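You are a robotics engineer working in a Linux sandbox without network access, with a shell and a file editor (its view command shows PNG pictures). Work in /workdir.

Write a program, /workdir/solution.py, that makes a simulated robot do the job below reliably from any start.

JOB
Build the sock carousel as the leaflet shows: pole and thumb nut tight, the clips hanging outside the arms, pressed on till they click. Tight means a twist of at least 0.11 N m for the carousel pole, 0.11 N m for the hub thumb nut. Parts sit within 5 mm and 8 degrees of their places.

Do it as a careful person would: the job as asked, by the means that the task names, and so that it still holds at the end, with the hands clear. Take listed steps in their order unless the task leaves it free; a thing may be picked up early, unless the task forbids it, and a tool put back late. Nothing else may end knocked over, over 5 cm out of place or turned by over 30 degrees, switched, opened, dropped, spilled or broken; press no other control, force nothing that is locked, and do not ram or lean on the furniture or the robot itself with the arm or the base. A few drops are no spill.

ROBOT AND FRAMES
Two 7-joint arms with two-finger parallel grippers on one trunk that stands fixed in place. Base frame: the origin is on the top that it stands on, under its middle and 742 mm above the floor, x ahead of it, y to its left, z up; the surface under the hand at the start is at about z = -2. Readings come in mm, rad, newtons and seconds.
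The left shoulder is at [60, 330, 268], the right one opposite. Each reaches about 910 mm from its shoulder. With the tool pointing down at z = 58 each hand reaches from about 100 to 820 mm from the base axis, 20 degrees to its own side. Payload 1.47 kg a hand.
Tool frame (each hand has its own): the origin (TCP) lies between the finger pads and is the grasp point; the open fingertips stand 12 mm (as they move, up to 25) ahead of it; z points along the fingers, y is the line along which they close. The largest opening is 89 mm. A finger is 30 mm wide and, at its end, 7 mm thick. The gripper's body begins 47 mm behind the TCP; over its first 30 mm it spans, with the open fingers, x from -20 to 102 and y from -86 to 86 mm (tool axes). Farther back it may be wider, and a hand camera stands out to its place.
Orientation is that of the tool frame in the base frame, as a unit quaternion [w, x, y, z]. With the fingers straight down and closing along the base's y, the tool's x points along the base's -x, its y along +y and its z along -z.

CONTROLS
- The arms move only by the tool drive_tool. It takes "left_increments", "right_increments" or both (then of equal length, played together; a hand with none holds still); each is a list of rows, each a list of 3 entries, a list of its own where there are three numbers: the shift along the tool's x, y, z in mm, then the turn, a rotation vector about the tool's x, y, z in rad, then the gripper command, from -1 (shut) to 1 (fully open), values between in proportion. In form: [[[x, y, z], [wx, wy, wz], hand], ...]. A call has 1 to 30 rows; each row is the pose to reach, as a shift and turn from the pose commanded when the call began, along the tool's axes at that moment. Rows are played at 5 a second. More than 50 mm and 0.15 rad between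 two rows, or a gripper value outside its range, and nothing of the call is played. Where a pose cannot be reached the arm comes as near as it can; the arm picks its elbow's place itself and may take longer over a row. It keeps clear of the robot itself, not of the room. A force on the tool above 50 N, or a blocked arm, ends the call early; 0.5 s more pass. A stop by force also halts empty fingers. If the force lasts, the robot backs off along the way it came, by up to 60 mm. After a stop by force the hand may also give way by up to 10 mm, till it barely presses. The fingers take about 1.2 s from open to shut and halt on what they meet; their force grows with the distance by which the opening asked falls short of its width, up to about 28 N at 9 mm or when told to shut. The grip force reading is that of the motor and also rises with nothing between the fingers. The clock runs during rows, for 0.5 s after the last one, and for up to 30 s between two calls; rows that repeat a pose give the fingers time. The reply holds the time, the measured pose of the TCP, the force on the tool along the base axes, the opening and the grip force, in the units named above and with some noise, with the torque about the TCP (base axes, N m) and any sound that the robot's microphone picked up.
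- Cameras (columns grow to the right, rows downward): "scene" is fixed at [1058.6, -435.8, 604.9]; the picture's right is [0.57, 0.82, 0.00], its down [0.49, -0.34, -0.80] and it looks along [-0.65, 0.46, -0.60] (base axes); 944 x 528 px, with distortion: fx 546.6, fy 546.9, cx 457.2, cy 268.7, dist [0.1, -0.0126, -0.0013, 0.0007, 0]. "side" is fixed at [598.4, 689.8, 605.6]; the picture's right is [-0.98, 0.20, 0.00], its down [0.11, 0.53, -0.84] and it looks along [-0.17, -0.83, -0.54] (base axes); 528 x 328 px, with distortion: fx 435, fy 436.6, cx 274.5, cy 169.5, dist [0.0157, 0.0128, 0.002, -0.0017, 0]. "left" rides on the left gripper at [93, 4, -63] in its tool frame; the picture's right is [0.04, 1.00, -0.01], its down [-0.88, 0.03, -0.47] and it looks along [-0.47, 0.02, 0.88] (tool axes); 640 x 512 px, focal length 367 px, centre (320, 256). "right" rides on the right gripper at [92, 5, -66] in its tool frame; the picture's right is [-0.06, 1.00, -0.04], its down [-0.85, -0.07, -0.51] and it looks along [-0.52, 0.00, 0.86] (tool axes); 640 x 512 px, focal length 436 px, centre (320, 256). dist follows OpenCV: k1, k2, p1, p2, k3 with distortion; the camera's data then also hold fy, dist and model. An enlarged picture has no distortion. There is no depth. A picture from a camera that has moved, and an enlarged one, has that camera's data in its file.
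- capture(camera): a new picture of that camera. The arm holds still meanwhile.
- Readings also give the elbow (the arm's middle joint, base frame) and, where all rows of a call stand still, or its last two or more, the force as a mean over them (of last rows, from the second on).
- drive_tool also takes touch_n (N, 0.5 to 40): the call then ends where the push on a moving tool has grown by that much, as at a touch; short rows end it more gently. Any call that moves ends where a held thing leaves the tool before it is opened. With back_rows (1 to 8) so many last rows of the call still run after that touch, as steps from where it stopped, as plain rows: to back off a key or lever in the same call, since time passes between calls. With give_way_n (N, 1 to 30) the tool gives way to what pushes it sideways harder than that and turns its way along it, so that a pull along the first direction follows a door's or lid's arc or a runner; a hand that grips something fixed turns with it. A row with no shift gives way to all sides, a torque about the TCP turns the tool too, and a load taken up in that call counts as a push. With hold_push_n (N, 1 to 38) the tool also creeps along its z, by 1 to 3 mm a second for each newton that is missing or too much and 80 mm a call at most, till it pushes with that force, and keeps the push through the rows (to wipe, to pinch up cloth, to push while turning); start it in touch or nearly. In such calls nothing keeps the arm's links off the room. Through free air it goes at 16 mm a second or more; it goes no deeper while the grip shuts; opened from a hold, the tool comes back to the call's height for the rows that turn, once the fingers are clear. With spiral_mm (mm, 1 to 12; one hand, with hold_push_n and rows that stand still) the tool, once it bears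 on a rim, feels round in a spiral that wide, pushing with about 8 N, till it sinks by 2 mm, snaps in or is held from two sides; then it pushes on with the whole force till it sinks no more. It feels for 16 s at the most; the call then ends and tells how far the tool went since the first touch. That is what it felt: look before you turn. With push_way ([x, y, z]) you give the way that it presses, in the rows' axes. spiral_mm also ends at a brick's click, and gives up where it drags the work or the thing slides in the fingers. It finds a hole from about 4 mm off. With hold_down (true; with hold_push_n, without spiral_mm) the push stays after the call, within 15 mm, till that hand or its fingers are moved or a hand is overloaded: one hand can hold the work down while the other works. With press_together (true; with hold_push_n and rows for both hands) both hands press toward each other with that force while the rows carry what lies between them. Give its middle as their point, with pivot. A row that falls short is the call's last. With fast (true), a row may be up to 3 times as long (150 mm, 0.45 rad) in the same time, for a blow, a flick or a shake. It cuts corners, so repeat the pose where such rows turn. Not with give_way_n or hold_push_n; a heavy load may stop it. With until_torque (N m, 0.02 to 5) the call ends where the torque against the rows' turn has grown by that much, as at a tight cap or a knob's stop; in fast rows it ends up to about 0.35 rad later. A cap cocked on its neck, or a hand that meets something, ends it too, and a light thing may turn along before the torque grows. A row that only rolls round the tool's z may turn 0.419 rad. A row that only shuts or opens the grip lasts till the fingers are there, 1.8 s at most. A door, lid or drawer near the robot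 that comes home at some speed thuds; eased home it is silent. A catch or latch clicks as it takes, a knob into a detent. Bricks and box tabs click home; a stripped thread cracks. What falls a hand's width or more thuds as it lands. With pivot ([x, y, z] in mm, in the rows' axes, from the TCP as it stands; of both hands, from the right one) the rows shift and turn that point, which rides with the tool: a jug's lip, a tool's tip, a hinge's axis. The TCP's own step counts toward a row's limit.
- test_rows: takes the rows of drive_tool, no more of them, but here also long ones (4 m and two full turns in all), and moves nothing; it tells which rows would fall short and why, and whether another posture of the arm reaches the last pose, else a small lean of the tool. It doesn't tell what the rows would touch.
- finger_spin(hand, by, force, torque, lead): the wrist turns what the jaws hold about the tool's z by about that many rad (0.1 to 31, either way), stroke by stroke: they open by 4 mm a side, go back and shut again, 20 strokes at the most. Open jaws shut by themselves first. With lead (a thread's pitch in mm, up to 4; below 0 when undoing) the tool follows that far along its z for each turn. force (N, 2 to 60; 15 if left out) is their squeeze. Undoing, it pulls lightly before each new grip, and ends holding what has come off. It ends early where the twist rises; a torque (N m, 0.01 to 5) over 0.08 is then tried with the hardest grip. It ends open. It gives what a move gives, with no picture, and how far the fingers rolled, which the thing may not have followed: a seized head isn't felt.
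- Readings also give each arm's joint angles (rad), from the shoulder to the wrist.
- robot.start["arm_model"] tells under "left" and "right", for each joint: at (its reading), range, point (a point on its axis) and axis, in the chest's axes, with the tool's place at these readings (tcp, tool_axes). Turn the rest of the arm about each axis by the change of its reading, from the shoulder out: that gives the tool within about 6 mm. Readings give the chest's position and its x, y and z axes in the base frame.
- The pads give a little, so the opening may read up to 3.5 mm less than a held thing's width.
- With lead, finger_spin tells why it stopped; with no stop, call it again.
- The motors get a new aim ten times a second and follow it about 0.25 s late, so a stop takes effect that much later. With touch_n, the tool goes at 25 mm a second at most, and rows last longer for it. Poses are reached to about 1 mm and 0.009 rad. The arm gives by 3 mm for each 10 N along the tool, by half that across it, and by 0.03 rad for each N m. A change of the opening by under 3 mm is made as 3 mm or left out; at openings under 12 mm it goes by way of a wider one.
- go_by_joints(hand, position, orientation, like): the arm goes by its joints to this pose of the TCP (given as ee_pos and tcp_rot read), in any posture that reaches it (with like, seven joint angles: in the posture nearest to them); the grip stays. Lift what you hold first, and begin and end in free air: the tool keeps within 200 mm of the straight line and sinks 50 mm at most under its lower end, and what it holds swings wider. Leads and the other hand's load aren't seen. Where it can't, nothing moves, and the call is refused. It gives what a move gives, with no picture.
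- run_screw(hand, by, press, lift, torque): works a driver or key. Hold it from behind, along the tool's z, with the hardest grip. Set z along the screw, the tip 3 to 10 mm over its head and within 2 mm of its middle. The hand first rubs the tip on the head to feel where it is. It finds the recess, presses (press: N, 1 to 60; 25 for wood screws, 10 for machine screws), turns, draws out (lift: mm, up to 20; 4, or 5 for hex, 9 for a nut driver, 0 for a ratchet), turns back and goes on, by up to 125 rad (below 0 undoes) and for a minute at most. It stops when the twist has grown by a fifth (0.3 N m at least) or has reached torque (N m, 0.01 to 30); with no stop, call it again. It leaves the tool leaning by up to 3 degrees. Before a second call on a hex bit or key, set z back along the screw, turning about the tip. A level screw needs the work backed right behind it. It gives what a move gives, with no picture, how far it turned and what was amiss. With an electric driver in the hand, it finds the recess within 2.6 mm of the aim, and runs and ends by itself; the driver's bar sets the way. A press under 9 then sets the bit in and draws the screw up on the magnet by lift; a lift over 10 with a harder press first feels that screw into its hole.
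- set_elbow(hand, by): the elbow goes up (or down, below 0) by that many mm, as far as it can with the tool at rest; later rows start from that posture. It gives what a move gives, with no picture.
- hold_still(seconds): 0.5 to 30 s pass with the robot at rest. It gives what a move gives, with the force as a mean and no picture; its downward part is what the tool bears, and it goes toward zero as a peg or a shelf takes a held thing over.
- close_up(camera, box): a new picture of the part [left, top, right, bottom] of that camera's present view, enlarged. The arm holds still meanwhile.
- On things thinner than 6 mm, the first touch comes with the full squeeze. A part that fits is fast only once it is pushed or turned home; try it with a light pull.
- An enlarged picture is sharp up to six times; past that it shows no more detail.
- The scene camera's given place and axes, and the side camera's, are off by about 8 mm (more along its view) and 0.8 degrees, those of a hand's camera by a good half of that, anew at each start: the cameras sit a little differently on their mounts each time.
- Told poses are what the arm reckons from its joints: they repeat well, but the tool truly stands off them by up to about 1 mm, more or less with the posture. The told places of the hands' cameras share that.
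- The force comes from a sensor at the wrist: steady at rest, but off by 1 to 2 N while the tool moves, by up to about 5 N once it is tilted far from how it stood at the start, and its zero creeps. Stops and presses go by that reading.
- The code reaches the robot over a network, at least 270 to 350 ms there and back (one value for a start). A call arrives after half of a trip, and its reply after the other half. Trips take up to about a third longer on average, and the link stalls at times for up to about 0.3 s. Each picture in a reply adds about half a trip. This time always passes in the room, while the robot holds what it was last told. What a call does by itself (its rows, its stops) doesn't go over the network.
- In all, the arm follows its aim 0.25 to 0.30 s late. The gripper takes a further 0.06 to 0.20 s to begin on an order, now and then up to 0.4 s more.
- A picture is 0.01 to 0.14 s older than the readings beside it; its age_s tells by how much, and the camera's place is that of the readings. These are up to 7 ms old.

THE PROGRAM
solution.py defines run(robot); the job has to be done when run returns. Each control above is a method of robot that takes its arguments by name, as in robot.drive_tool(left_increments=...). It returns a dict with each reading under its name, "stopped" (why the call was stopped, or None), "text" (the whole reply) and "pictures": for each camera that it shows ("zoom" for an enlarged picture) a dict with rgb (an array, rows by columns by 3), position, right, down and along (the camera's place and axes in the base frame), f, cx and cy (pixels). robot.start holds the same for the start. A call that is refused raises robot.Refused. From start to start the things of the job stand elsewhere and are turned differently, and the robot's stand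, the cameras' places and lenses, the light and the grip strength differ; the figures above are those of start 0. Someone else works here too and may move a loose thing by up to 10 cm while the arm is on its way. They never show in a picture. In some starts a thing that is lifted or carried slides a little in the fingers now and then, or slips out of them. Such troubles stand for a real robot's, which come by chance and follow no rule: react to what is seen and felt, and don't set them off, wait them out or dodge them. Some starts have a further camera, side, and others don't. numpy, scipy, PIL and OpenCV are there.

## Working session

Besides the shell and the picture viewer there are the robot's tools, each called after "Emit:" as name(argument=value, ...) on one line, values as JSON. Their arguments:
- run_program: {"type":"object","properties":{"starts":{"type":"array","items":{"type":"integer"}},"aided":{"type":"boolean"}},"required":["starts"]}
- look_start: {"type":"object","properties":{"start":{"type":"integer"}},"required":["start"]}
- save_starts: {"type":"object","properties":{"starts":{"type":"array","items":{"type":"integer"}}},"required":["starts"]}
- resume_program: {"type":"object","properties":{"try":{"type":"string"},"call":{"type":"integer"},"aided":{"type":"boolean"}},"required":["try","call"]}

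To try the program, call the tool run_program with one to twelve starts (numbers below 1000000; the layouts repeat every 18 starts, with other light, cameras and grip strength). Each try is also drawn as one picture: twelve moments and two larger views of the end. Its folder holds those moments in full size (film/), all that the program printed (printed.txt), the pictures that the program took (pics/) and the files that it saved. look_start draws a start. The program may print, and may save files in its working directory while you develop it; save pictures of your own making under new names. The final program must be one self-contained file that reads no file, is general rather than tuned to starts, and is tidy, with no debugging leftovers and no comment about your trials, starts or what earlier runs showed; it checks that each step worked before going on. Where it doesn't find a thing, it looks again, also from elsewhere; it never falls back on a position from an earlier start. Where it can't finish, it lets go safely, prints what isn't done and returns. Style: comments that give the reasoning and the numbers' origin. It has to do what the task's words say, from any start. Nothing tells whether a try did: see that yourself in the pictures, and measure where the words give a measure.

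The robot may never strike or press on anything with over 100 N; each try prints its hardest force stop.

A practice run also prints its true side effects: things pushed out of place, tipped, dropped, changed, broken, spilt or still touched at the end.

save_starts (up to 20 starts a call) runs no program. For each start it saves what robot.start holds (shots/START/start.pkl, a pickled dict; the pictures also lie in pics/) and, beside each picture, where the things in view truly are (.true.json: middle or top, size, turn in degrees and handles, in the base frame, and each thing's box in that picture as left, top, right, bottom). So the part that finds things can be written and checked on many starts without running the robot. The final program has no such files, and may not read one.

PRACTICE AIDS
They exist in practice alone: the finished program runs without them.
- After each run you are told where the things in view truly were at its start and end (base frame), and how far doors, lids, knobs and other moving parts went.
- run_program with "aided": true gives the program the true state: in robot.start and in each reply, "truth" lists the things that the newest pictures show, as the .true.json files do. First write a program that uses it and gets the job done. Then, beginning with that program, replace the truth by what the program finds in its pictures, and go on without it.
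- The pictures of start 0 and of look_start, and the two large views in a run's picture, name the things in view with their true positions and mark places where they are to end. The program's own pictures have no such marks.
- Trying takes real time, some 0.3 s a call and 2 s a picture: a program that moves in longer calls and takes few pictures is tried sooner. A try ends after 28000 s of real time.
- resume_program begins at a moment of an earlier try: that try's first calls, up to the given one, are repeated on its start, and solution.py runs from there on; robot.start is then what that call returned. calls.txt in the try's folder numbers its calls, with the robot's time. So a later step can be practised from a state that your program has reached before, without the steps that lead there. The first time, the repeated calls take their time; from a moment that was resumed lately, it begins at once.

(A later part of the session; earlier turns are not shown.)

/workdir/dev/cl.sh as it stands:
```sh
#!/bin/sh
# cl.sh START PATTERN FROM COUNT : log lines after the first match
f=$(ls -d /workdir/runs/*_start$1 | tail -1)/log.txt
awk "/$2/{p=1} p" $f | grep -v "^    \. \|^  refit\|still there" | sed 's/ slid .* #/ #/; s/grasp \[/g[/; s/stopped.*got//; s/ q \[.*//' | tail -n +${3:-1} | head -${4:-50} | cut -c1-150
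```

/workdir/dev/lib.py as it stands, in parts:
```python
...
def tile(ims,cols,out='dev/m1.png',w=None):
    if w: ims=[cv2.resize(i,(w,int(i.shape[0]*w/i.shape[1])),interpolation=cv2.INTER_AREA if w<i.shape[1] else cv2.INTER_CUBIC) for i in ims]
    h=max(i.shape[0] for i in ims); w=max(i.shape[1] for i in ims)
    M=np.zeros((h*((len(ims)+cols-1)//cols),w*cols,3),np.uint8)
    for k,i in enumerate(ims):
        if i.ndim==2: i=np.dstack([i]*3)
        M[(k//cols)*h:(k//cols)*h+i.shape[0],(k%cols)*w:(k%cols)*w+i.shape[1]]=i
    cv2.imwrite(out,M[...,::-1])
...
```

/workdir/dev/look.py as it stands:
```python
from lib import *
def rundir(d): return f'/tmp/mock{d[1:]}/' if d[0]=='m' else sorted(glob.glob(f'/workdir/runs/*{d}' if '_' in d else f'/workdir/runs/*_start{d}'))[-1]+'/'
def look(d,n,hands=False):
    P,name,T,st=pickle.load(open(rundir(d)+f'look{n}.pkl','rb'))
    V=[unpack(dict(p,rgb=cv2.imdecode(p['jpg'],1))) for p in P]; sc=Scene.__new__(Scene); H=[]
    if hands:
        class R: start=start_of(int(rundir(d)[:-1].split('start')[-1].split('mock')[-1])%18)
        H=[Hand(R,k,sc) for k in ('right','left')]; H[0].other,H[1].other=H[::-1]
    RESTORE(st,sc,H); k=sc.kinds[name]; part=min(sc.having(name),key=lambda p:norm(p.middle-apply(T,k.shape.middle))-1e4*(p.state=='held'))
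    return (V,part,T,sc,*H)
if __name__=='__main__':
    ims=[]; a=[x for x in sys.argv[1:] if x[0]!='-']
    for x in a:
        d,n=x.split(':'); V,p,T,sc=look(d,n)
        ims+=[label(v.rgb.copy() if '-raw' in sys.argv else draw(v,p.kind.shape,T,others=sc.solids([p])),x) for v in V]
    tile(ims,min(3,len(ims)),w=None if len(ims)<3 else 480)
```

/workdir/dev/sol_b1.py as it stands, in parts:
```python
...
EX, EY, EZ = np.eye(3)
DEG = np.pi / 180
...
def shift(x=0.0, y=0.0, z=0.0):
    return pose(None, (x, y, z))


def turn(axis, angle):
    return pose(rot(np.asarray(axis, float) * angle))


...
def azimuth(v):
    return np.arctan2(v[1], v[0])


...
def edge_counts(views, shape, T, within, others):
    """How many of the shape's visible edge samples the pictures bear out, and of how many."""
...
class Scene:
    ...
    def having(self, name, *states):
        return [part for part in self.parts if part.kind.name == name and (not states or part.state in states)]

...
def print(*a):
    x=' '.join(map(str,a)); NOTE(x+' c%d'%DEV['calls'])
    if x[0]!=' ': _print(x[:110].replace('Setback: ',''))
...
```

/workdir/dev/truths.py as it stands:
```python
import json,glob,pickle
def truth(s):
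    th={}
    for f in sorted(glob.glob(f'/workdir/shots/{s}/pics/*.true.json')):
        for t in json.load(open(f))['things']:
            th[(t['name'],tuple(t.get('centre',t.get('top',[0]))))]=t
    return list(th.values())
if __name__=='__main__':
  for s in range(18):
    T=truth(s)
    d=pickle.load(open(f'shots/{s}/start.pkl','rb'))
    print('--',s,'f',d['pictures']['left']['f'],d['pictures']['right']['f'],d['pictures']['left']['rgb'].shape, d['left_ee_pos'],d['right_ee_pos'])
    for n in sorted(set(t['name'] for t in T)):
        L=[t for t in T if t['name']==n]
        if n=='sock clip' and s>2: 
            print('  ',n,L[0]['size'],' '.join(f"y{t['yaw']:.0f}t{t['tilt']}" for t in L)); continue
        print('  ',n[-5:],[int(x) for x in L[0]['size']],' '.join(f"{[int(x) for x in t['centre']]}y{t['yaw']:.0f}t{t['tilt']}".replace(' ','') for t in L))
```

```bash
cd /workdir; dev/cl.sh 64 "#51 " 1 80 | grep -v "^  hold\|^  shut" | awk '/^  try/{printf "%s", (t?" ":"") $2 $3 $5; t=1; next} {if(t)print ""; t=0; print}' | head -32; echo; dev/cl.sh 69 "#31 " 1 110 | grep -v "^  hold\|^  shut" | awk '/^  try/{printf "%s", (t?" ":"") $2 $3 $5; t=1; next} {if(t)print ""; t=0; print}' | head -28
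```

```text
inspect arm 3 0.73 moved 0.77 0.04 [342.7 -482.3 9.7] up 0.01 #51 c781 E[0.7 0.7 0.7] 89/90
seize arm right cost 4.31 g[0.0 25.4 -6.4] [-0.0 -0.9 -0.5] [-0.0 0.5 -0.9] w 7.65 tool z [0.2 0.4 -0.9]
seize arm left cost 3.20 g[82.6 0.0 10.2] [-1.0 0.0 -0.3] [-0.3 0.0 1.0] w 11.5 tool z [0.3 -0.7 -0.7]
inspect arm 3 0.74 moved 1.15 0.01 [426.0 34.3 160.0] up 0.00 #54 c829 E[0.  0.3 0. ] 90/91
seize arm right cost 2.14 g[31.3 0.0 23.8] [0.0 0.0 -1.0] [-1.0 0.0 -0.0] w 11.5 tool z [-0.8 0.6 -0.0]
put arm 0.20 tool z [0.0 0.1 -1.0]
(00)14.5 (10)14.7 (-10)14.4 (01)14.5 (0-1)14.3 (00)14.1 (10)14.4 (-10)14.2 (01)14.2 (0-1)14.0 (20)14.5 (-20)14.2 (11)14.2 (-1-1)14.0 (1-1)14.2 (-11)14.0 (30)14.1 (-30)13.9
Setback: the arm does not find its way on. c989
set down arm right [535.3 87.4 45.0]
  STOP drive_tool  [535.  88.  42.] [ 0.5 -0.2  0. ] c992
inspect arm 3 0.78 moved 4.14 0.34 [549.5 89.6 11.3] up 0.95 #59 c1006 E[-0.5  0.6 -0.7] 17/17
seize arm right cost 1.29 g[25.5 0.0 26.5] [0.3 0.0 -1.0] [-1.0 0.0 -0.3] w 11.5 tool z [0.1 -0.2 -1.0]
put arm 0.20 tool z [-0.2 0.1 -1.0]
(00)10.5
  on arm H 7.27 [-2.6 -0.3 16.3] 
  STOP drive_tool stopped in row 1 (right hand): the force on the tool passed its limit at 53 N (the readings are from after the stop); the commanded 
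  pressed arm H 24.0 [-0.6 0.8 -23.3] 
Setback: the fingers missed the arm. c1047
  seat arm set 0.39 H 16.7 aside 1.37 angle 2.16 #63 c1053 E[ 3.3 -3.  -2.6] 1/8
Setback: the arm is not on its seat. c1053
  HEARD thud, thud c1096
found arm 0.55 [384.4 -206.7 210.6] 1.00
inspect arm 3 0.57 moved 0.56 0.01 [384.4 -206.8 210.8] up 1.00 #64 c1113 E[ 0.4  0.2 -0.2] 1/1
seize arm right cost 1.23 g[31.3 0.0 23.8] [0.0 0.0 -1.0] [-1.0 0.0 -0.0] w 11.5 tool z [0.0 0.0 -1.0]
put arm 0.20 tool z [0.0 -0.0 -1.0]
(00)-0.05
  on arm H -0.05 [-0.4 -0.2 0.2] 
  HEARD thud c1135
  pressed arm H -8.52 [-0.1 0.2 0.1] 
Setback: the fingers missed the arm. c1146
base 0.71 [440.5 -229.2 3.6]
Setback: the carousel is not as it was. c1166

  seat arm fast 0.91 H -0.12 aside 0.48 angle 1.56 #31 c453 E[-0.3  0.7 -0. ] 2/1
== done arm t 831 real 1657
inspect arm 3 0.88 moved 0.57 0.02 [276.5 -194.7 23.1] up 1.00 #32 c465 E[ 0.5  0.3 -0.9] 1/0
seize arm right cost 1.86 g[25.7 0.0 29.6] [0.3 0.0 -1.0] [-1.0 0.0 -0.3] w 11.9 tool z [-0.3 -0.1 -1.0]
put arm 0.20 tool z [0.1 -0.2 -1.0]
(00)8.81
  on arm H 4.01 [0.1 -0.2 10.5] 
  pressed arm H -0.95 [-2.4 -0.7 39.3] 
  seat arm fast 0.90 H -0.23 aside 0.75 angle 1.72 #36 c519 E[-0.4  0.1 -0.3] 1/1
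== done arm t 932 real 1857
inspect arm 3 0.84 moved 1.07 0.02 [263.6 -230.7 22.3] up 1.00 #37 c529 E[ 0.6 -0.7 -0.7] 3/3
seize arm right cost 1.40 g[26.8 0.0 25.3] [0.3 0.0 -1.0] [-1.0 0.0 -0.3] w 11.9 tool z [-0.3 -0.1 -1.0]
put arm 0.20 tool z [-0.1 0.3 -1.0]
(00)15.7 (10)15.6 (-10)15.5 (01)15.5 (0-1)15.7 (00)16.0 (10)16.2 (-10)15.9 (01)15.8 (0-1)15.9 (20)15.7 (-20)15.6 (11)15.7 (-1-1)15.6 (1-1)15.6 (-11)15.7 (30)15.7 (-30)15.6
Setback: the arm does not find its way on. c686
set down arm right [280.5 -224.8 48.7]
  STOP drive_tool  [ 280. -225.   46.] [ 0.1  0.6 -0.1] c690
inspect arm 3 0.86 moved 1.81 0.02 [262.0 -231.3 22.7] up 1.00 #42 c707 E[-0.   0.7 -0.3] 3/3
seize arm right cost 1.33 g[23.9 0.0 25.8] [0.4 0.0 -0.9] [-0.9 0.0 -0.4] w 11.9 tool z [-0.4 -0.1 -0.9]
put arm 0.37 tool z [0.3 0.2 -0.9]
(00)14.9 (10)16.8 (-10)16.5 (01)16.8 (0-1)16.7 (00)15.2 (10)16.7 (-10)16.4 (01)16.8 (0-1)16.6 (20)16.7 (-20)15.9 (11)16.3 (-1-1)15.5 (1-1)15.5 (-11)15.2 (30)15.4 (-30)14.5
Setback: the arm does not find its way on. c876
set down arm right [266.9 4.3 35.4]
  STOP drive_tool  [267.   4.  33.] [ 0.4  0.9 -0.6] c880
inspect arm 3 0.83 moved 1.76 0.21 [242.3 -4.1 2.4] up 0.99 #48 c896 E[ 0.3 -0.1 -0.6] 9/9
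seize arm right cost 1.36 g[32.3 0.0 24.0] [0.0 0.0 -1.0] [1.0 0.0 0.0] w 11.9 tool z [0.2 0.0 -1.0]
put arm 0.20 tool z [-0.0 -0.0 -1.0]
(00)8.17
```

```bash
cd /workdir; ./py dev/look.py 64:57 64:58 69:40 69:41 69:45 69:46; grep -A1 "#57 \|#58 " runs/027_start64/log.txt | cut -c1-150;  grep -A1 "#40 \|#41 \|#45 \|#46 " runs/027_start69/log.txt | cut -c1-150; grep -A12 "#40 " runs/027_start69/log.txt | tail -10
```

```text
  hold arm 0.54 14 [0.0 -0.2 0.3] 0.32 slid 0.62 12 [-0.7 -0.2 1.3] 2.16 #57 c848 E[0.5 1.2 2.3] 0/2
  refit [0.0 -0.2 -0.0] [-0.0 -0.0 -0.1] 0.34 327
--
  hold arm 0.61 11 [0.0 0.2 0.2] 0.35 slid 0.64 11 [-0.4 0.2 0.4] 1.67 #58 c889 E[-0.4  0.3  1.5] 0/2
  refit [0.3 0.3 -0.1] [0.1 -0.1 0.3] 0.28 327
  hold arm 0.64 17 [-0.0 0.1 0.1] 0.05 slid 0.63 17 [0.5 0.1 0.5] 0.99 #40 c543 E[ 0.3 -1.6  0.3] 0/1
  refit [-0.2 0.0 -0.0] [-0.0 0.1 0.2] 0.54 181
--
  hold arm 0.70 14 [-0.0 -0.2 -0.1] 0.24 slid 0.65 16 [0.6 -0.1 0.2] 0.87 #41 c585 E[ 0.7 -1.9 -0.5] 0/1
  refit [0.5 -0.2 -0.2] [-0.1 -0.1 -0.5] 0.28 179
--
  hold arm 0.62 17 [-0.0 0.1 -0.1] 0.18 slid 0.61 18 [0.1 0.0 -0.5] 0.04 #45 c721 E[-0.5 -0.6  1.1] 0/0
  refit [-0.3 -0.1 -0.0] [-0.0 -0.1 -0.4] 0.37 165
--
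  hold arm 0.17 37 [0.0 -0.1 0.1] 0.17 SLID 0.45 25 [-1.8 0.1 -8.6] 12.2 #46 c766 E[-1.6 -1.4  0.7] 13/15
  refit [-0.3 0.0 0.0] [0.0 -0.1 -0.7] 0.28 175
    . 15.7 [0.0 -0.2 2.1]
    . 15.6 [-0.4 0.7 6.8]
    . 15.3 [-1.5 0.0 8.4]
    . 15.2 [-1.4 0.6 9.7]
  try (0 0) H 15.7 of 15.9 [-1.4 0.6 9.7] at [-0.2 1.0]
    . 17.3 [0.0 0.0 0.0]
    . 15.5 [-0.3 0.5 2.2]
    . 15.2 [-1.1 0.4 5.9]
    . 15.1 [-0.4 0.5 8.1]
    . 15.1 [-1.1 0.1 11.1]
```

View /workdir/dev/m1.png

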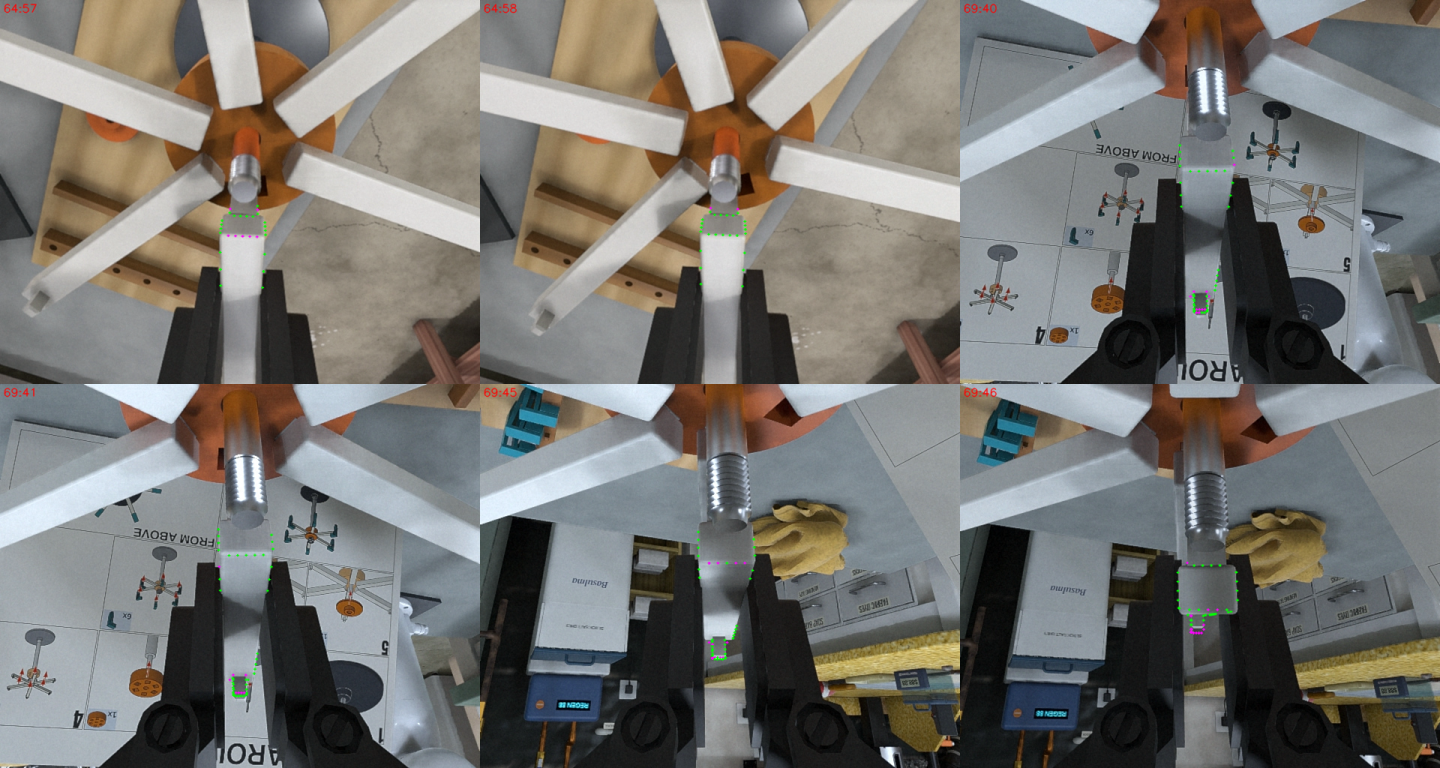

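```bash
cd /workdir; cat > dev/spin.py <<'EOF'
from look import *
def spin(V,sc):
    hub=sc.having('hub','fitted')[0]; arms=sc.having('arm','fitted')
    A=np.arange(-40,40,1.); S=[shift(*hub.middle)@turn(EZ,a*DEG)@shift(*-hub.middle) for a in A]
    f=[sum(edge_counts(V,p.kind.shape,s@p.T,1.0,())[0] for p in arms[:3]+[hub]) for s in S]
    return A[np.argmax(f)]
for s in sys.argv[1:]:
    out=[]
    for l in open(rundir(s)+'log.txt'):
        if l.startswith('put arm'): k=0
        if l.startswith('seize'): k=-9
        if l.startswith('  hold arm'): k+=1
        if l.startswith('  seat arm') or l.startswith('  hold arm') and k>=1:
            n=l.split('#')[1].split()[0]; V,p,T,sc=look(s,n); h=sc.having('hub')[0]
            out.append(('| S' if 'seat' in l else 'h')+'%s:%.0f'%(n,azimuth(h.T[:3,0])/DEG+spin(V[:1],sc)))
    print(s,' '.join(out))
EOF
./py dev/spin.py 64 69 & ./py dev/spin.py 70 55; wait; grep -B14 -A3 "#56 " runs/027_start64/log.txt | cut -c1-120 | grep -v "hold\|shut\|still"; awk '$1>=838 && $1<=848' runs/027_start64/calls.txt | tr '\n' ';'
```

```text
70 h15:-138 h16:-145 | S17:-136 h20:-136 h21:-134 | S22:-137 h25:-136 h26:-136 | S27:-136 h30:-135 h31:-135 | S32:-136 h35:-137 h36:-174 h37:-137 | S38:-135 h41:-134 h42:-110 h43:-110 h44:-134 | S45:-137
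55 h14:-149 h15:-147 h16:-149 | S17:-147 h20:-147 h21:-147 | S22:-149 h25:-151 h26:-152 | S27:-148 h30:-149 h31:-149 | S32:-149 h38:-148 h39:-147 | S40:-150 h44:-151 h45:-151 h46:-150 h47:-151 | S48:-151
64 h17:-127 h18:-91 h19:-128 h20:-126 | S21:-126 h24:-126 h25:-126 | S26:-126 h29:-127 h30:-127 | S31:-129 h34:-128 h35:-169 h38:-148 h39:-148 h40:-151 h43:-158 h44:-159 | S45:-161 h48:-160 h49:-160 | S50:-161 h56:-152 h57:-152 h58:-145 h61:98 h62:99 | S63:95 h66:96 h67:73
69 h14:-133 h15:-170 | S16:-132 h19:-130 h20:-130 | S21:-130 h24:-160 h25:-129 | S26:-129 h29:-130 h30:-131 | S31:-129 h34:-131 h35:-131 | S36:-128 h39:-127 h40:-128 h41:-93 h44:157 h45:169 h46:155 h47:154 h50:-156 h51:-156 | S52:-158
inspect arm 3 0.73 moved 0.77 0.04 [342.7 -482.3 9.7] up 0.01 #51 c781 E[0.7 0.7 0.7] 89/90
seize arm right cost 4.31 grasp [0.0 25.4 -6.4] [-0.0 -0.9 -0.5] [-0.0 0.5 -0.9] w 7.65 tool z [0.2 0.4 -0.9]
seize arm left cost 3.20 grasp [82.6 0.0 10.2] [-1.0 0.0 -0.3] [-0.3 0.0 1.0] w 11.5 tool z [0.3 -0.7 -0.7]
inspect arm 3 0.74 moved 1.15 0.01 [426.0 34.3 160.0] up 0.00 #54 c829 E[0.  0.3 0. ] 90/91
seize arm right cost 2.14 grasp [31.3 0.0 23.8] [0.0 0.0 -1.0] [-1.0 0.0 -0.0] w 11.5 tool z [-0.8 0.6 -0.0]
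put arm 0.20 tool z [0.0 0.1 -1.0] q [0.1 -0.3 -0.0 2.4 0.1 1.1 -1.3]
  refit [0.0 -0.2 -0.0] [-0.0 -0.0 -0.1] 0.34 327
    . 16.8 [0.0 0.0 0.0]
838 1453.3 s drive_tool;839 1454.4 s drive_tool;840 1455.5 s drive_tool;841 1456.6 s drive_tool;842 1457.8 s drive_tool;843 1458.9 s drive_tool;844 1460.1 s drive_tool;845 1461.4 s drive_tool;846 1462.5 s drive_tool;847 1463.7 s drive_tool;848 1464.8 s drive_tool;
```

```bash
cd /workdir; cat > dev/cs.sh <<'EOF'
#!/bin/sh
/workdir/dev/cl.sh $1 "$2" 1 2000 | grep -v "^  hold\|^  shut\|^inspect\|HEARD snap" | sed 's/ cost [0-9.]*//; s/ real .*//' | awk '/^  try/{printf "%s", (t?" ":"  ") $2 $3 $5; t=1; next} {if(t)print ""; t=0; print}' | tail -n +${3:-1} | head -${4:-30}
EOF
chmod +x dev/cs.sh; dev/cs.sh 55 "done nut" 1 8; echo ...; dev/cs.sh 55 "#83 " 1 22; echo; dev/cs.sh 69 "#90 " 1 9; echo;  dev/cs.sh 71 "#81 " 1 12; grep -h "on clip\|pressed clip" runs/027_*/log.txt | grep snap | sed 's/.* \([0-9.]*\)\] snap/\1/' | tr '\n' ' '
```

```text
== done nut t 1453
seize clip right g[7.6 -6.6 30.7] [0.0 0.3 -1.0] [-0.0 1.0 0.3] w 28.7 tool z [0.3 0.0 -1.0]
Setback: the clip slipped out of the fingers. c766
found clip 0.72 [794.7 -318.6 31.6] 1.00
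seize clip right g[7.6 -6.6 30.7] [0.0 0.3 -1.0] [-0.0 1.0 0.3] w 28.7 tool z [0.3 0.0 -1.0]
put clip 0.25 tool z [0.2 -0.0 -1.0]
  (00)0.08
  on clip H -5.22 [-2.0 -3.0 23.0] 
...
seize clip right g[7.6 -0.0 28.6] [0.0 0.0 -1.0] [-0.0 1.0 0.0] w 28.7 tool z [0.0 0.1 -1.0]
put clip 0.27 tool z [0.0 -0.0 -1.0]
  (00)0.30
  on clip H -4.80 [0.8 -1.2 20.1] snap
  seat clip fast 0.71 H -1.12 aside 0.84 angle 1.04 #87 c1222 E[-0.5 -1.  -1.2] 1/0
== done clip t 2140
seize clip right g[7.6 -0.0 28.6] [0.0 0.0 -1.0] [-0.0 1.0 0.0] w 28.7 tool z [-0.0 0.0 -1.0]
put clip 0.29 tool z [0.0 0.0 -1.0]
  (00)1.43
  on clip H -1.67 [-6.7 -2.7 24.7] snap
  seat clip fast 0.69 H -0.40 aside 0.74 angle 1.22 #92 c1264 E[-0.5  1.4 -1.6] 1/0
== done clip t 2201
seize clip right g[-2.8 0.0 30.9] [0.3 0.0 -1.0] [1.0 0.0 0.3] w 13.4 tool z [-0.0 -0.2 -1.0]
put clip 0.27 tool z [0.2 0.1 -1.0]
  (00)-0.17
  on clip H -3.37 [1.8 2.4 26.6] 
  pressed clip H -4.16 [2.6 2.3 27.3] snap
  seat clip fast 0.49 H 2.00 aside 2.26 angle 1.92 #97 c1325 E[0.1 0.8 0.9] 1/0
== done clip t 2289
seize clip right g[7.6 10.1 31.1] [-0.0 -0.4 -0.9] [-0.0 0.9 -0.4] w 28.7 tool z [-0.4 0.0 -0.9]
put clip 0.23 tool z [-0.4 -0.0 -0.9]
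  (00)-0.09

seize clip right g[4.0 0.0 29.0] [0.0 0.0 -1.0] [1.0 0.0 0.0] w 13.9 tool z [-0.0 0.0 -1.0]
put clip 0.24 tool z [0.0 -0.0 -1.0]
put clip 0.25 tool z [-0.0 0.0 -1.0]
  (00)4.21 (10)4.41 (-10)4.11 (01)4.11 (0-1)4.11 (00)3.71
  on clip H 2.11 [-4.1 2.7 26.7] 
  HEARD thud c1391
  pressed clip H -8.04 [-3.5 0.5 12.9] 
Setback: the fingers missed the clip. c1406
  seat clip set 0.14 H 1.13 aside 1.09 angle 0.44 #96 c1412 E[ 15.3 111.1   1.3] 0/0

  seat clip fast 0.67 H -1.35 aside 1.14 angle 0.47 #81 c958 E[ 0.4  0.  -0.1] 0/0
== done clip t 1754
seize clip right g[16.8 0.0 28.6] [-0.5 0.0 -0.9] [0.9 0.0 -0.5] w 14.0 tool z [-0.0 0.5 -0.8]
put clip 0.21 tool z [0.1 -0.5 -0.9]
  (00)5.61 (10)5.81 (-10)5.91 (01)5.91 (0-1)5.81 (00)5.89 (10)5.89 (-10)6.09 (01)6.19 (0-1)5.99 (20)5.99 (-20)6.49 (11)5.99 (-1-1)6.09 (1-1)6.19 (-11)5.99 (30)5.69 (-30)6.29
Setback: the clip does not find its way on. c1112
set down clip right [644.4 -379.6 86.5]
  STOP drive_tool  [ 645. -379.   88.] [-0.3 -0.2  1.1] c1116
  HEARD thud, thud c1117
Setback: the clip is not where it was. c1134
found clip 0.50 [683.5 -928.6 42.6] 1.00
Setback: the clip is not where it was. c1267
28.3 13.6 23.9 20.1 25.6 26.9 20.1 24.7 27.3 22.3 16.8 26.9 24.3 20.0 23.6 19.2 29.0 14.6 24.4 21.2 23.8 18.5 28.3 17.2 18.1 22.0 17.5 29.2 
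```

```bash
cd /workdir; ./py dev/look.py 55:100 55:101 69:94 71:84 71:85 54:76; grep -B4 -A1 "c766" runs/027_start55/log.txt | cut -c1-150; dev/cs.sh 55 "done nut" 9 14 | grep "seat\|Setb"; awk '$1>=762 && $1<=767' runs/027_start55/calls.txt | tr '\n' ';'
```

```text
inspect clip 3 0.77 moved 1.62 0.07 [794.6 -318.4 32.7] up 1.00 #61 c759 E[-0.4 -0.4 -0.3] 2/2
seize clip right cost 1.59 grasp [7.6 -6.6 30.7] [0.0 0.3 -1.0] [-0.0 1.0 0.3] w 28.7 tool z [0.3 0.0 -1.0]
  still there 0.76 95 [0.2 -0.3 0.1]
  shut [0.1 -0.2 -0.3] gap 28.4 [-1.0 1.6 -0.1]
Setback: the clip slipped out of the fingers. c766
  refit [0.1 0.0 0.0] [-0.1 0.1 0.1] 0.75 2097
  seat clip fast 0.74 H -1.03 aside 4.64 angle 0.80 #66 c837 E[-0.1 -0.2 -0.9] 1/1
Setback: the clip is not right down. c837
  seat clip set 0.72 H -0.85 aside 4.08 angle 1.10 #67 c843 E[-0.6 -0.1 -0.8] 1/1
  seat clip fast 0.71 H -0.56 aside 4.18 angle 0.70 #68 c868 E[-1.   0.3 -0.8] 1/1
Setback: the clip is not right down. c868
  seat clip set 0.72 H -0.59 aside 4.09 angle 1.03 #69 c874 E[-1.   0.4 -0.8] 1/1
  seat clip fast 0.71 H -0.16 aside 6.08 angle 2.03 #70 c899 E[-1.6 -0.  -0.5] 1/1
Setback: the clip is not right down. c899
  seat clip set 0.71 H -0.10 aside 6.05 angle 2.02 #71 c905 E[-1.3 -0.  -0.8] 1/1
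  seat clip fast 0.75 H -0.74 aside 8.85 angle 2.77 #72 c930 E[-1.5 -0.7 -1.2] 1/1
762 1470.8 s close_up;763 1472.8 s drive_tool;764 1474.7 s drive_tool;765 1476.2 s drive_tool;766 1478.2 s drive_tool;767 1480.6 s go_by_joints;
```

View /workdir/dev/m1.png

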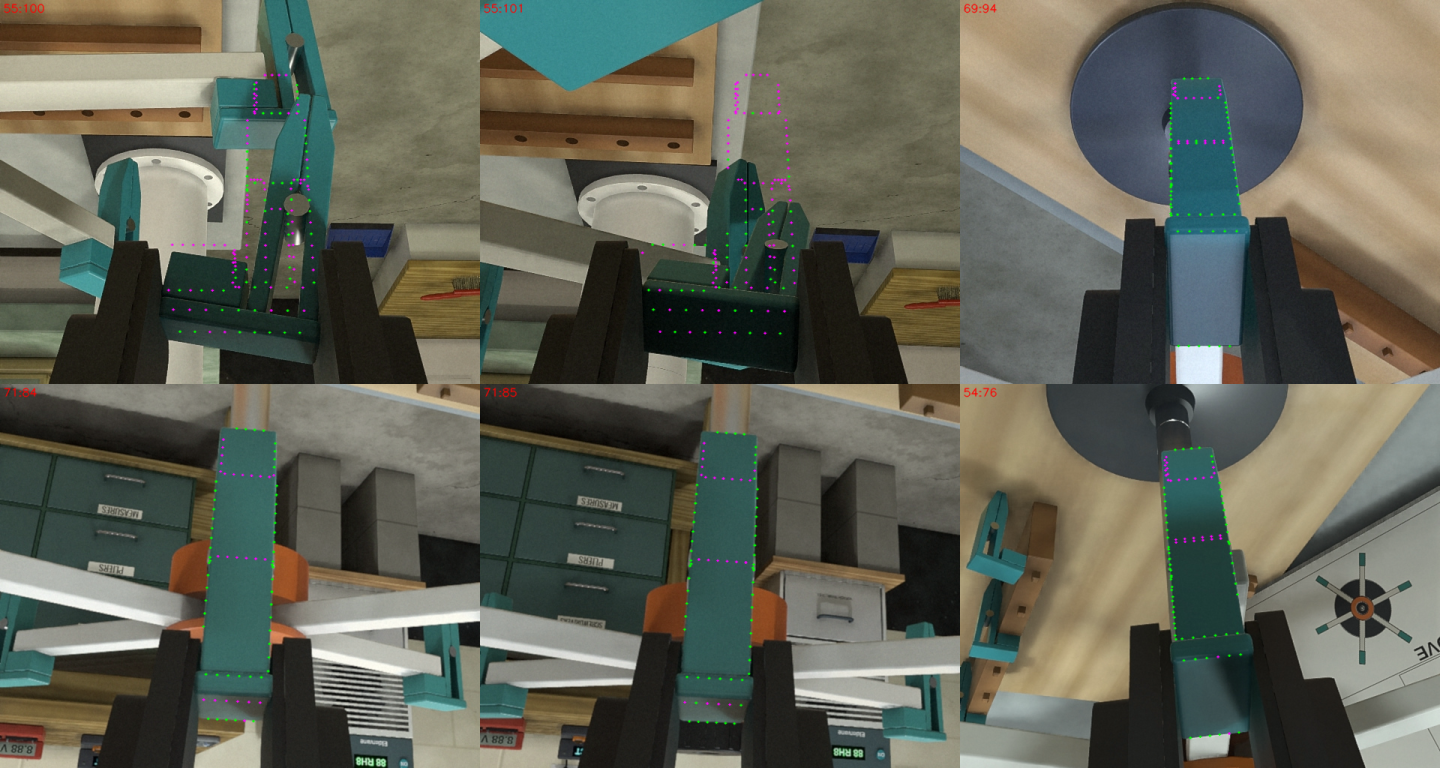

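```bash
cd /workdir; grep -B3 "no free way" runs/027_start54/log.txt | cut -c1-150 | grep -v refit; dev/cs.sh 54 "done nut" 1 60 | grep -v "^put\|^seize" | cut -c1-110 | head -34; cat runs/027_start57/log.txt | head -3
```

```text
== done nut t 1359 real 2887
inspect clip 3 0.83 moved 1.18 0.01 [190.0 204.7 38.7] up 1.00 #55 c716 E[-0.   0.7  0.7] 2/2
seize clip right cost 1.18 grasp [7.8 -0.0 28.7] [0.0 0.0 -1.0] [-0.0 1.0 0.0] w 29.3 tool z [-0.0 -0.0 -1.0]
Setback: there is no free way for the arm. c729
--
inspect clip 3 0.85 moved 0.17 0.00 [190.1 204.7 38.7] up 1.00 #56 c743 E[0.1 0.7 0.7] 2/2
seize clip right cost 1.18 grasp [7.8 -0.0 28.7] [0.0 0.0 -1.0] [-0.0 1.0 0.0] w 29.3 tool z [-0.0 -0.0 -1.0]
Setback: there is no free way for the arm. c756
== done nut t 1359
Setback: there is no free way for the arm. c729
Setback: there is no free way for the arm. c756
  (00)0.49
  on clip H -6.91 [-1.0 2.6 24.8] 
  pressed clip H -4.32 [-2.3 2.3 28.3] snap
  seat clip fast 0.37 H -3.84 aside 4.90 angle 2.44 #61 c823 E[-0.4  0.1 -1.8] 3/0
Setback: the clip is not right down. c823
  seat clip set 0.68 H -1.44 aside 5.45 angle 1.23 #62 c829 E[ 0.3 -0.   0.3] 1/0
  pressed clip H -5.86 [-2.4 5.2 39.7] 
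  seat clip fast 0.70 H -1.33 aside 5.49 angle 0.30 #63 c857 E[0.1 0.7 0.6] 1/0
Setback: the clip is not right down. c857
  seat clip set 0.72 H -1.28 aside 5.68 angle 0.56 #64 c863 E[0.3 0.6 0.3] 1/0
  pressed clip H -6.47 [-3.6 5.1 38.7] 
  seat clip fast 0.70 H -1.55 aside 8.06 angle 1.48 #65 c890 E[0.2 1.1 0. ] 0/1
Setback: the clip is not on its seat. c890
  (00)0.37
  on clip H -2.53 [-0.4 0.2 13.6] snap
  seat clip fast 0.70 H -0.41 aside 0.06 angle 1.14 #70 c935 E[0.9 0.8 0.9] 0/0
== done clip t 1672
found clip 0.45 [488.0 433.5 32.2] 1.00
  (00)4.55 (10)4.65 (-10)4.45 (01)4.45 (0-1)4.55 (00)4.67 (10)4.37 (-10)4.67 (01)4.67 (0-1)4.57 (20)4.27 (-20)
Setback: the clip does not find its way on. c1129
set down clip right [330.5 140.9 87.0]
  STOP drive_tool  [331. 141.  82.] [-0.2  0.8  1.7] c1133
  (00)4.73 (10)4.53 (-10)4.73 (01)4.83 (0-1)4.43 (00)4.28 (10)4.38 (-10)4.28 (01)4.38 (0-1)4.28 (20)4.48 (-20)
Setback: the clip does not find its way on. c1290
set down clip right [329.6 138.5 87.2]
  STOP drive_tool  [381. 132. 106.] [-0.1  1.3  0.7] c1316
Setback: the fingers did not get the clip. c1318
  (00)11.1 (10)11.9 (-10)11.4 (01)11.8 (0-1)12.6 (00)8.74 (10)8.24 (-10)8.64 (01)9.54 (0-1)8.74 (20)8.64 (-20)
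Setback: the clip does not find its way on. c1486
set down clip right [149.9 152.0 81.3]
  STOP drive_tool  [150. 152.  78.] [-0.3  0.1  1.9] c1488
cal 8 0.30 [-1.6 3.7 5.8] pole 222.6
Setback: the pictures of the hub don't agree. c61
cal 8 0.36 [-2.8 1.6 4.0] pole 224.9
```

View /workdir/runs/027_start54/film.png

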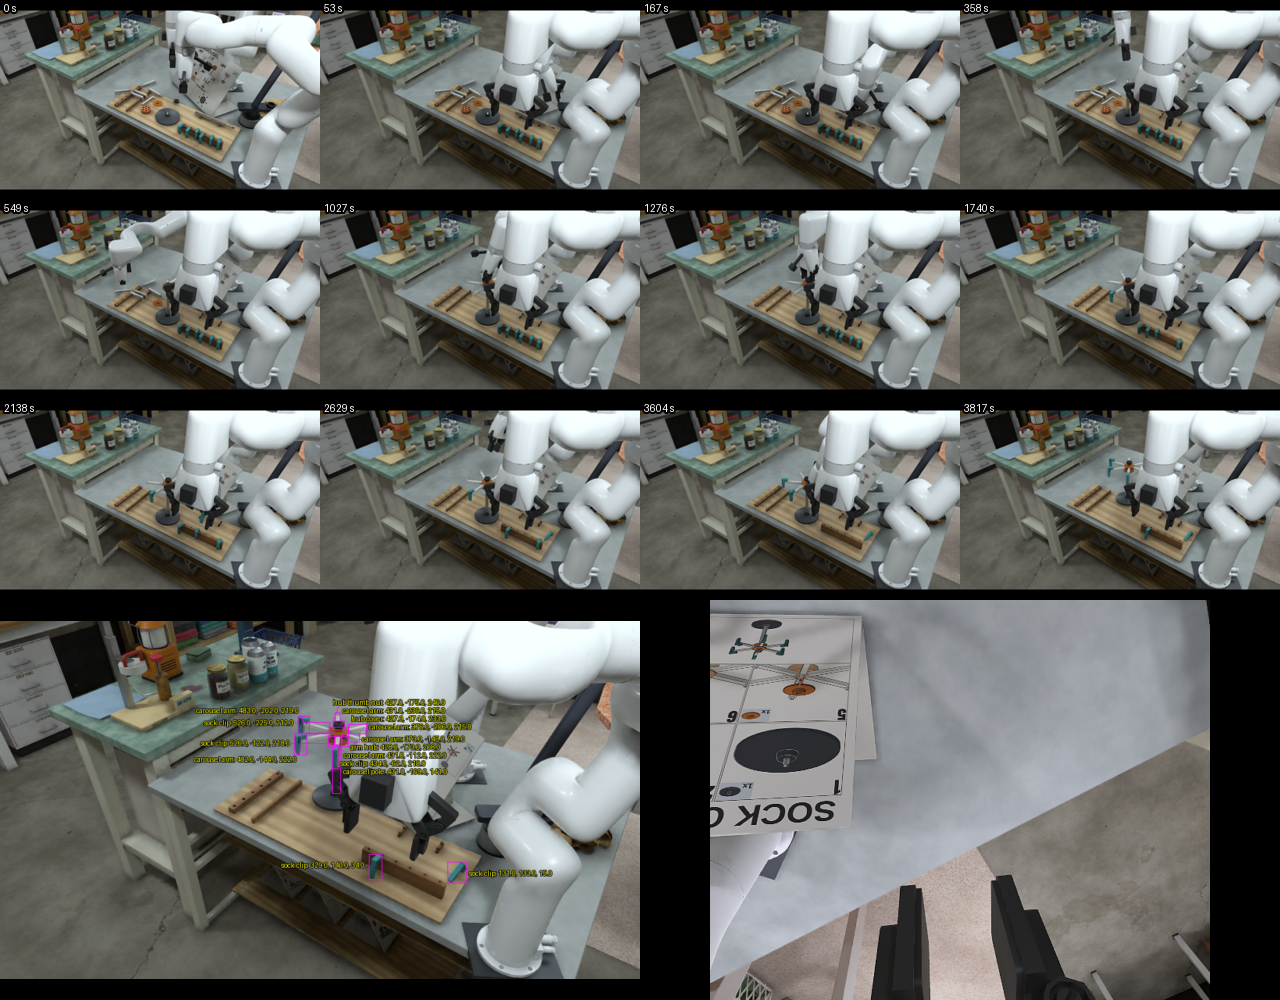

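```bash
cd /workdir; grep -n "^base\|Setback\|HEARD thud\|set down" runs/027_start54/log.txt | sed -n '1p;14,34p' | cut -c1-90; cat > /tmp/t.py <<'EOF'
from look import *
for n in (54,76,82,88,92,98,99,103,104,108,109):
    try: V,p,T,sc,R,L=look('54',n,True)
    except Exception as e: continue
    print(n,sc.having('hub')[0].middle,R.T[:3,3].round(),L.T[:3,3].round(),R.q if n in(103,104) else '')
print(sc.leaflet, sc.board[:3,3], L.q)
EOF
./py /tmp/t.py; sed -n 1060,1066p runs/027_start54/log.txt | cut -c1-100; awk '$1>=2148 && $1<=2156' runs/027_start54/calls.txt | tr '\n' ';';  awk '$1>=716 && $1<=730' runs/027_start54/calls.txt | tr '\n' ';'
```

```text
2:base 0.91 [429.5 -1.1 9.0]
874:base 0.81 [435.1 -10.5 8.8]
923:Setback: the clip is not where it was. c1588
933:Setback: the camera can't get a view. c1952
936:Setback: the camera can't get a view. c1958
1064:Setback: the clip does not find its way on. c2150
1065:set down clip right [330.2 139.4 85.0]
1167:Setback: the clip does not find its way on. c2308
1168:set down clip right [329.6 138.6 85.3]
1173:base 0.55 [436.0 -161.4 6.3]
1176:Setback: the carousel is not as it was. c2334
1179:base 0.65 [435.8 -162.3 7.8]
1182:Setback: the carousel is not as it was. c2354
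1185:base 0.60 [436.1 -161.7 5.2]
1188:Setback: the carousel is not as it was. c2374
1191:base 0.65 [436.0 -162.1 6.2]
1194:Setback: the carousel is not as it was. c2394
1197:base 0.59 [436.1 -162.0 6.0]
1200:Setback: the carousel is not as it was. c2414
54 [429.94  -1.19 209.7 ] [ 431. -123.  368.] [358. 474. 445.] 
76 [430.    -1.39 209.64] [545. -17. 274.] [357. 474. 445.] 
82 [429.08  -1.46 209.93] [317. 124. 172.] [357. 474. 446.] 
88 [434.17 -10.94 209.78] [283. 122. 180.] [357. 474. 446.] 
92 [434.18 -10.8  210.01] [497. -56. 388.] [357. 474. 446.] 
98 [434.7  -11.04 209.71] [388. -10. 400.] [356. 474. 445.] 
99 [434.71 -11.02 209.75] [366. 180. 167.] [356. 475. 445.] 
103 [434.71 -11.02 209.75] [393. 100. 272.] [356. 475. 445.] [ 1.03  0.44  0.03  1.33 -0.31  1.62 -0.87]
104 [434.48 -10.92 209.75] [393. 100. 273.] [356. 475. 445.] [ 1.02  0.44  0.04  1.32 -0.32  1.63 -0.87]
108 [433.99 -11.23 209.56] [384.  97. 273.] [356. 475. 445.] 
109 [434.37 -11.63 209.56] [385.  97. 273.] [356. 475. 445.] 
[[  -0.51   -0.86   -0.02  307.36]
 [   0.86   -0.51   -0.01 -182.16]
 [   0.     -0.03    1.      9.82]
 [   0.      0.      0.      1.  ]] [429.05  -0.81   8.99] [-0.34 -0.46 -0.08  1.85 -0.04  1.7  -2.48]
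    . 10.5 [-0.2 0.5 1.9]
    . 9.96 [-0.1 -0.1 3.9]
    . 9.86 [-0.6 -0.5 5.4]
  try (-3 0) H 10.4 of 6.83 [-0.6 -0.5 5.4] at [-2.3 -0.7]
Setback: the clip does not find its way on. c2150
set down clip right [330.2 139.4 85.0]
  STOP go_by_joints stopped (right hand): the force on the tool passed its limit at 60 N (the readin
2148 3538.8 s drive_tool;2149 3539.9 s drive_tool;2150 3540.9 s drive_tool;2151 3542.0 s drive_tool;2152 3543.0 s drive_tool;2153 3544.1 s drive_tool;2154 3545.1 s drive_tool;2155 3546.3 s drive_tool;2156 3547.4 s drive_tool;716 1376.8 s drive_tool;717 1378.5 s go_by_joints;718 1380.1 s go_by_joints;719 1381.5 s go_by_joints;720 1383.6 s go_by_joints;721 1386.2 s go_by_joints;722 1388.5 s go_by_joints;723 1388.8 s close_up;724 1391.9 s go_by_joints;725 1392.2 s close_up;726 1395.8 s go_by_joints;727 1396.1 s close_up;728 1400.9 s go_by_joints;729 1402.2 s go_by_joints;730 1402.5 s close_up;
```

```bash
cd /workdir; cat > /tmp/t.py <<'EOF'
from lib import *
ims=[]
for s in (57,61):
    F=sorted(glob.glob(f'runs/027_start{s}/pics/*zoom*.png'))
    print(len(F),F[:2]); ims+=[cv2.imread(f)[...,::-1] for f in F[:8:2]]
tile(ims,4,w=320)
EOF
./py /tmp/t.py; ls runs/027_start57/pics | head -12 | tr '\n' ' '; cat runs/027_start57/pics/$(ls runs/027_start57/pics | grep -v true | grep right.json | sed -n 3p); cat dev/sv.py
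```

```text
24 ['runs/027_start57/pics/060_zoom.png', 'runs/027_start57/pics/063_zoom.png']
12 ['runs/027_start61/pics/060_zoom.png', 'runs/027_start61/pics/062_zoom.png']
000_left.json 000_left.png 000_right.json 000_right.png 000_scene.json 000_scene.png 000_side.json 000_side.png 004_right.json 004_right.png 007_right.json 007_right.png {"position": [594.6, -390.5, 567.5], "right": [-0.6805, -0.7044, -0.2019], "down": [-0.7242, 0.6885, 0.0387], "along": [0.1118, 0.1726, -0.9786], "f": 450.8, "cx": 320.0, "cy": 256.0, "age_s": 0.034}from dims import *
ALL=[36,37,38,39,40,41,43,44,46,47,49,50,51]
NAMES={'arm hub':'hub','hub cover':'cover','carousel arm':'arm','carousel pole':'pole','hub thumb nut':'nut','sock clip':'clip'}
def data(s):
    tr,B,get=load(s,'024' if s==36 else '025'); fix,scale=pickle.load(open(f'dev/fix{s}.pkl','rb'))
    V=get('survey',fix)+get('over',fix)
    sc=Scene(); sc.scale=scale; sc.board,sc.base,sc.leaflet=B['board'],B['base'],B['leaflet']
    if os.path.exists(f'dev/fx{s}.pkl'):
        sc.board,sc.base,sc.leaflet,sc.table,f=pickle.load(open(f'dev/fx{s}.pkl','rb')); sc.furniture=[Solid(*x) for x in f]
    return tr,sc,V
def ortho(V,T,x,y,z,step=1.):
    X,Y=np.meshgrid(np.arange(*x,step),np.arange(y[1],y[0],-step)); P=apply(T,np.dstack([X,Y,0*X+z])); acc=0;n=0
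    for v in V:
        p=v.project(P); w=v.clear_at(p)/norm(P-v.eye)**6*1e15; acc=acc+v.sample(p)*w[...,None]; n=n+w
    return np.uint8(np.clip(acc/np.maximum(n,1e-9)[...,None],0,255))
def each(f,starts=None):
    import multiprocessing as mp
    starts=starts or [int(a) for a in sys.argv[1:] if a.isdigit()] or ALL
    global _f; _f=f; cv2.setNumThreads(1)
    with mp.get_context('fork').Pool(2) as p: res=p.map(_one,starts,1)
    for s,(o,r) in zip(starts,res): print(s,' | '.join(o))
    return [r for o,r in res]
def _one(s):
    import lib; o=[]; lib.NOTE=o.append
    try: return o,_f(s)
    except Exception:
        import traceback; return o+[traceback.format_exc()[-700:]],None
```

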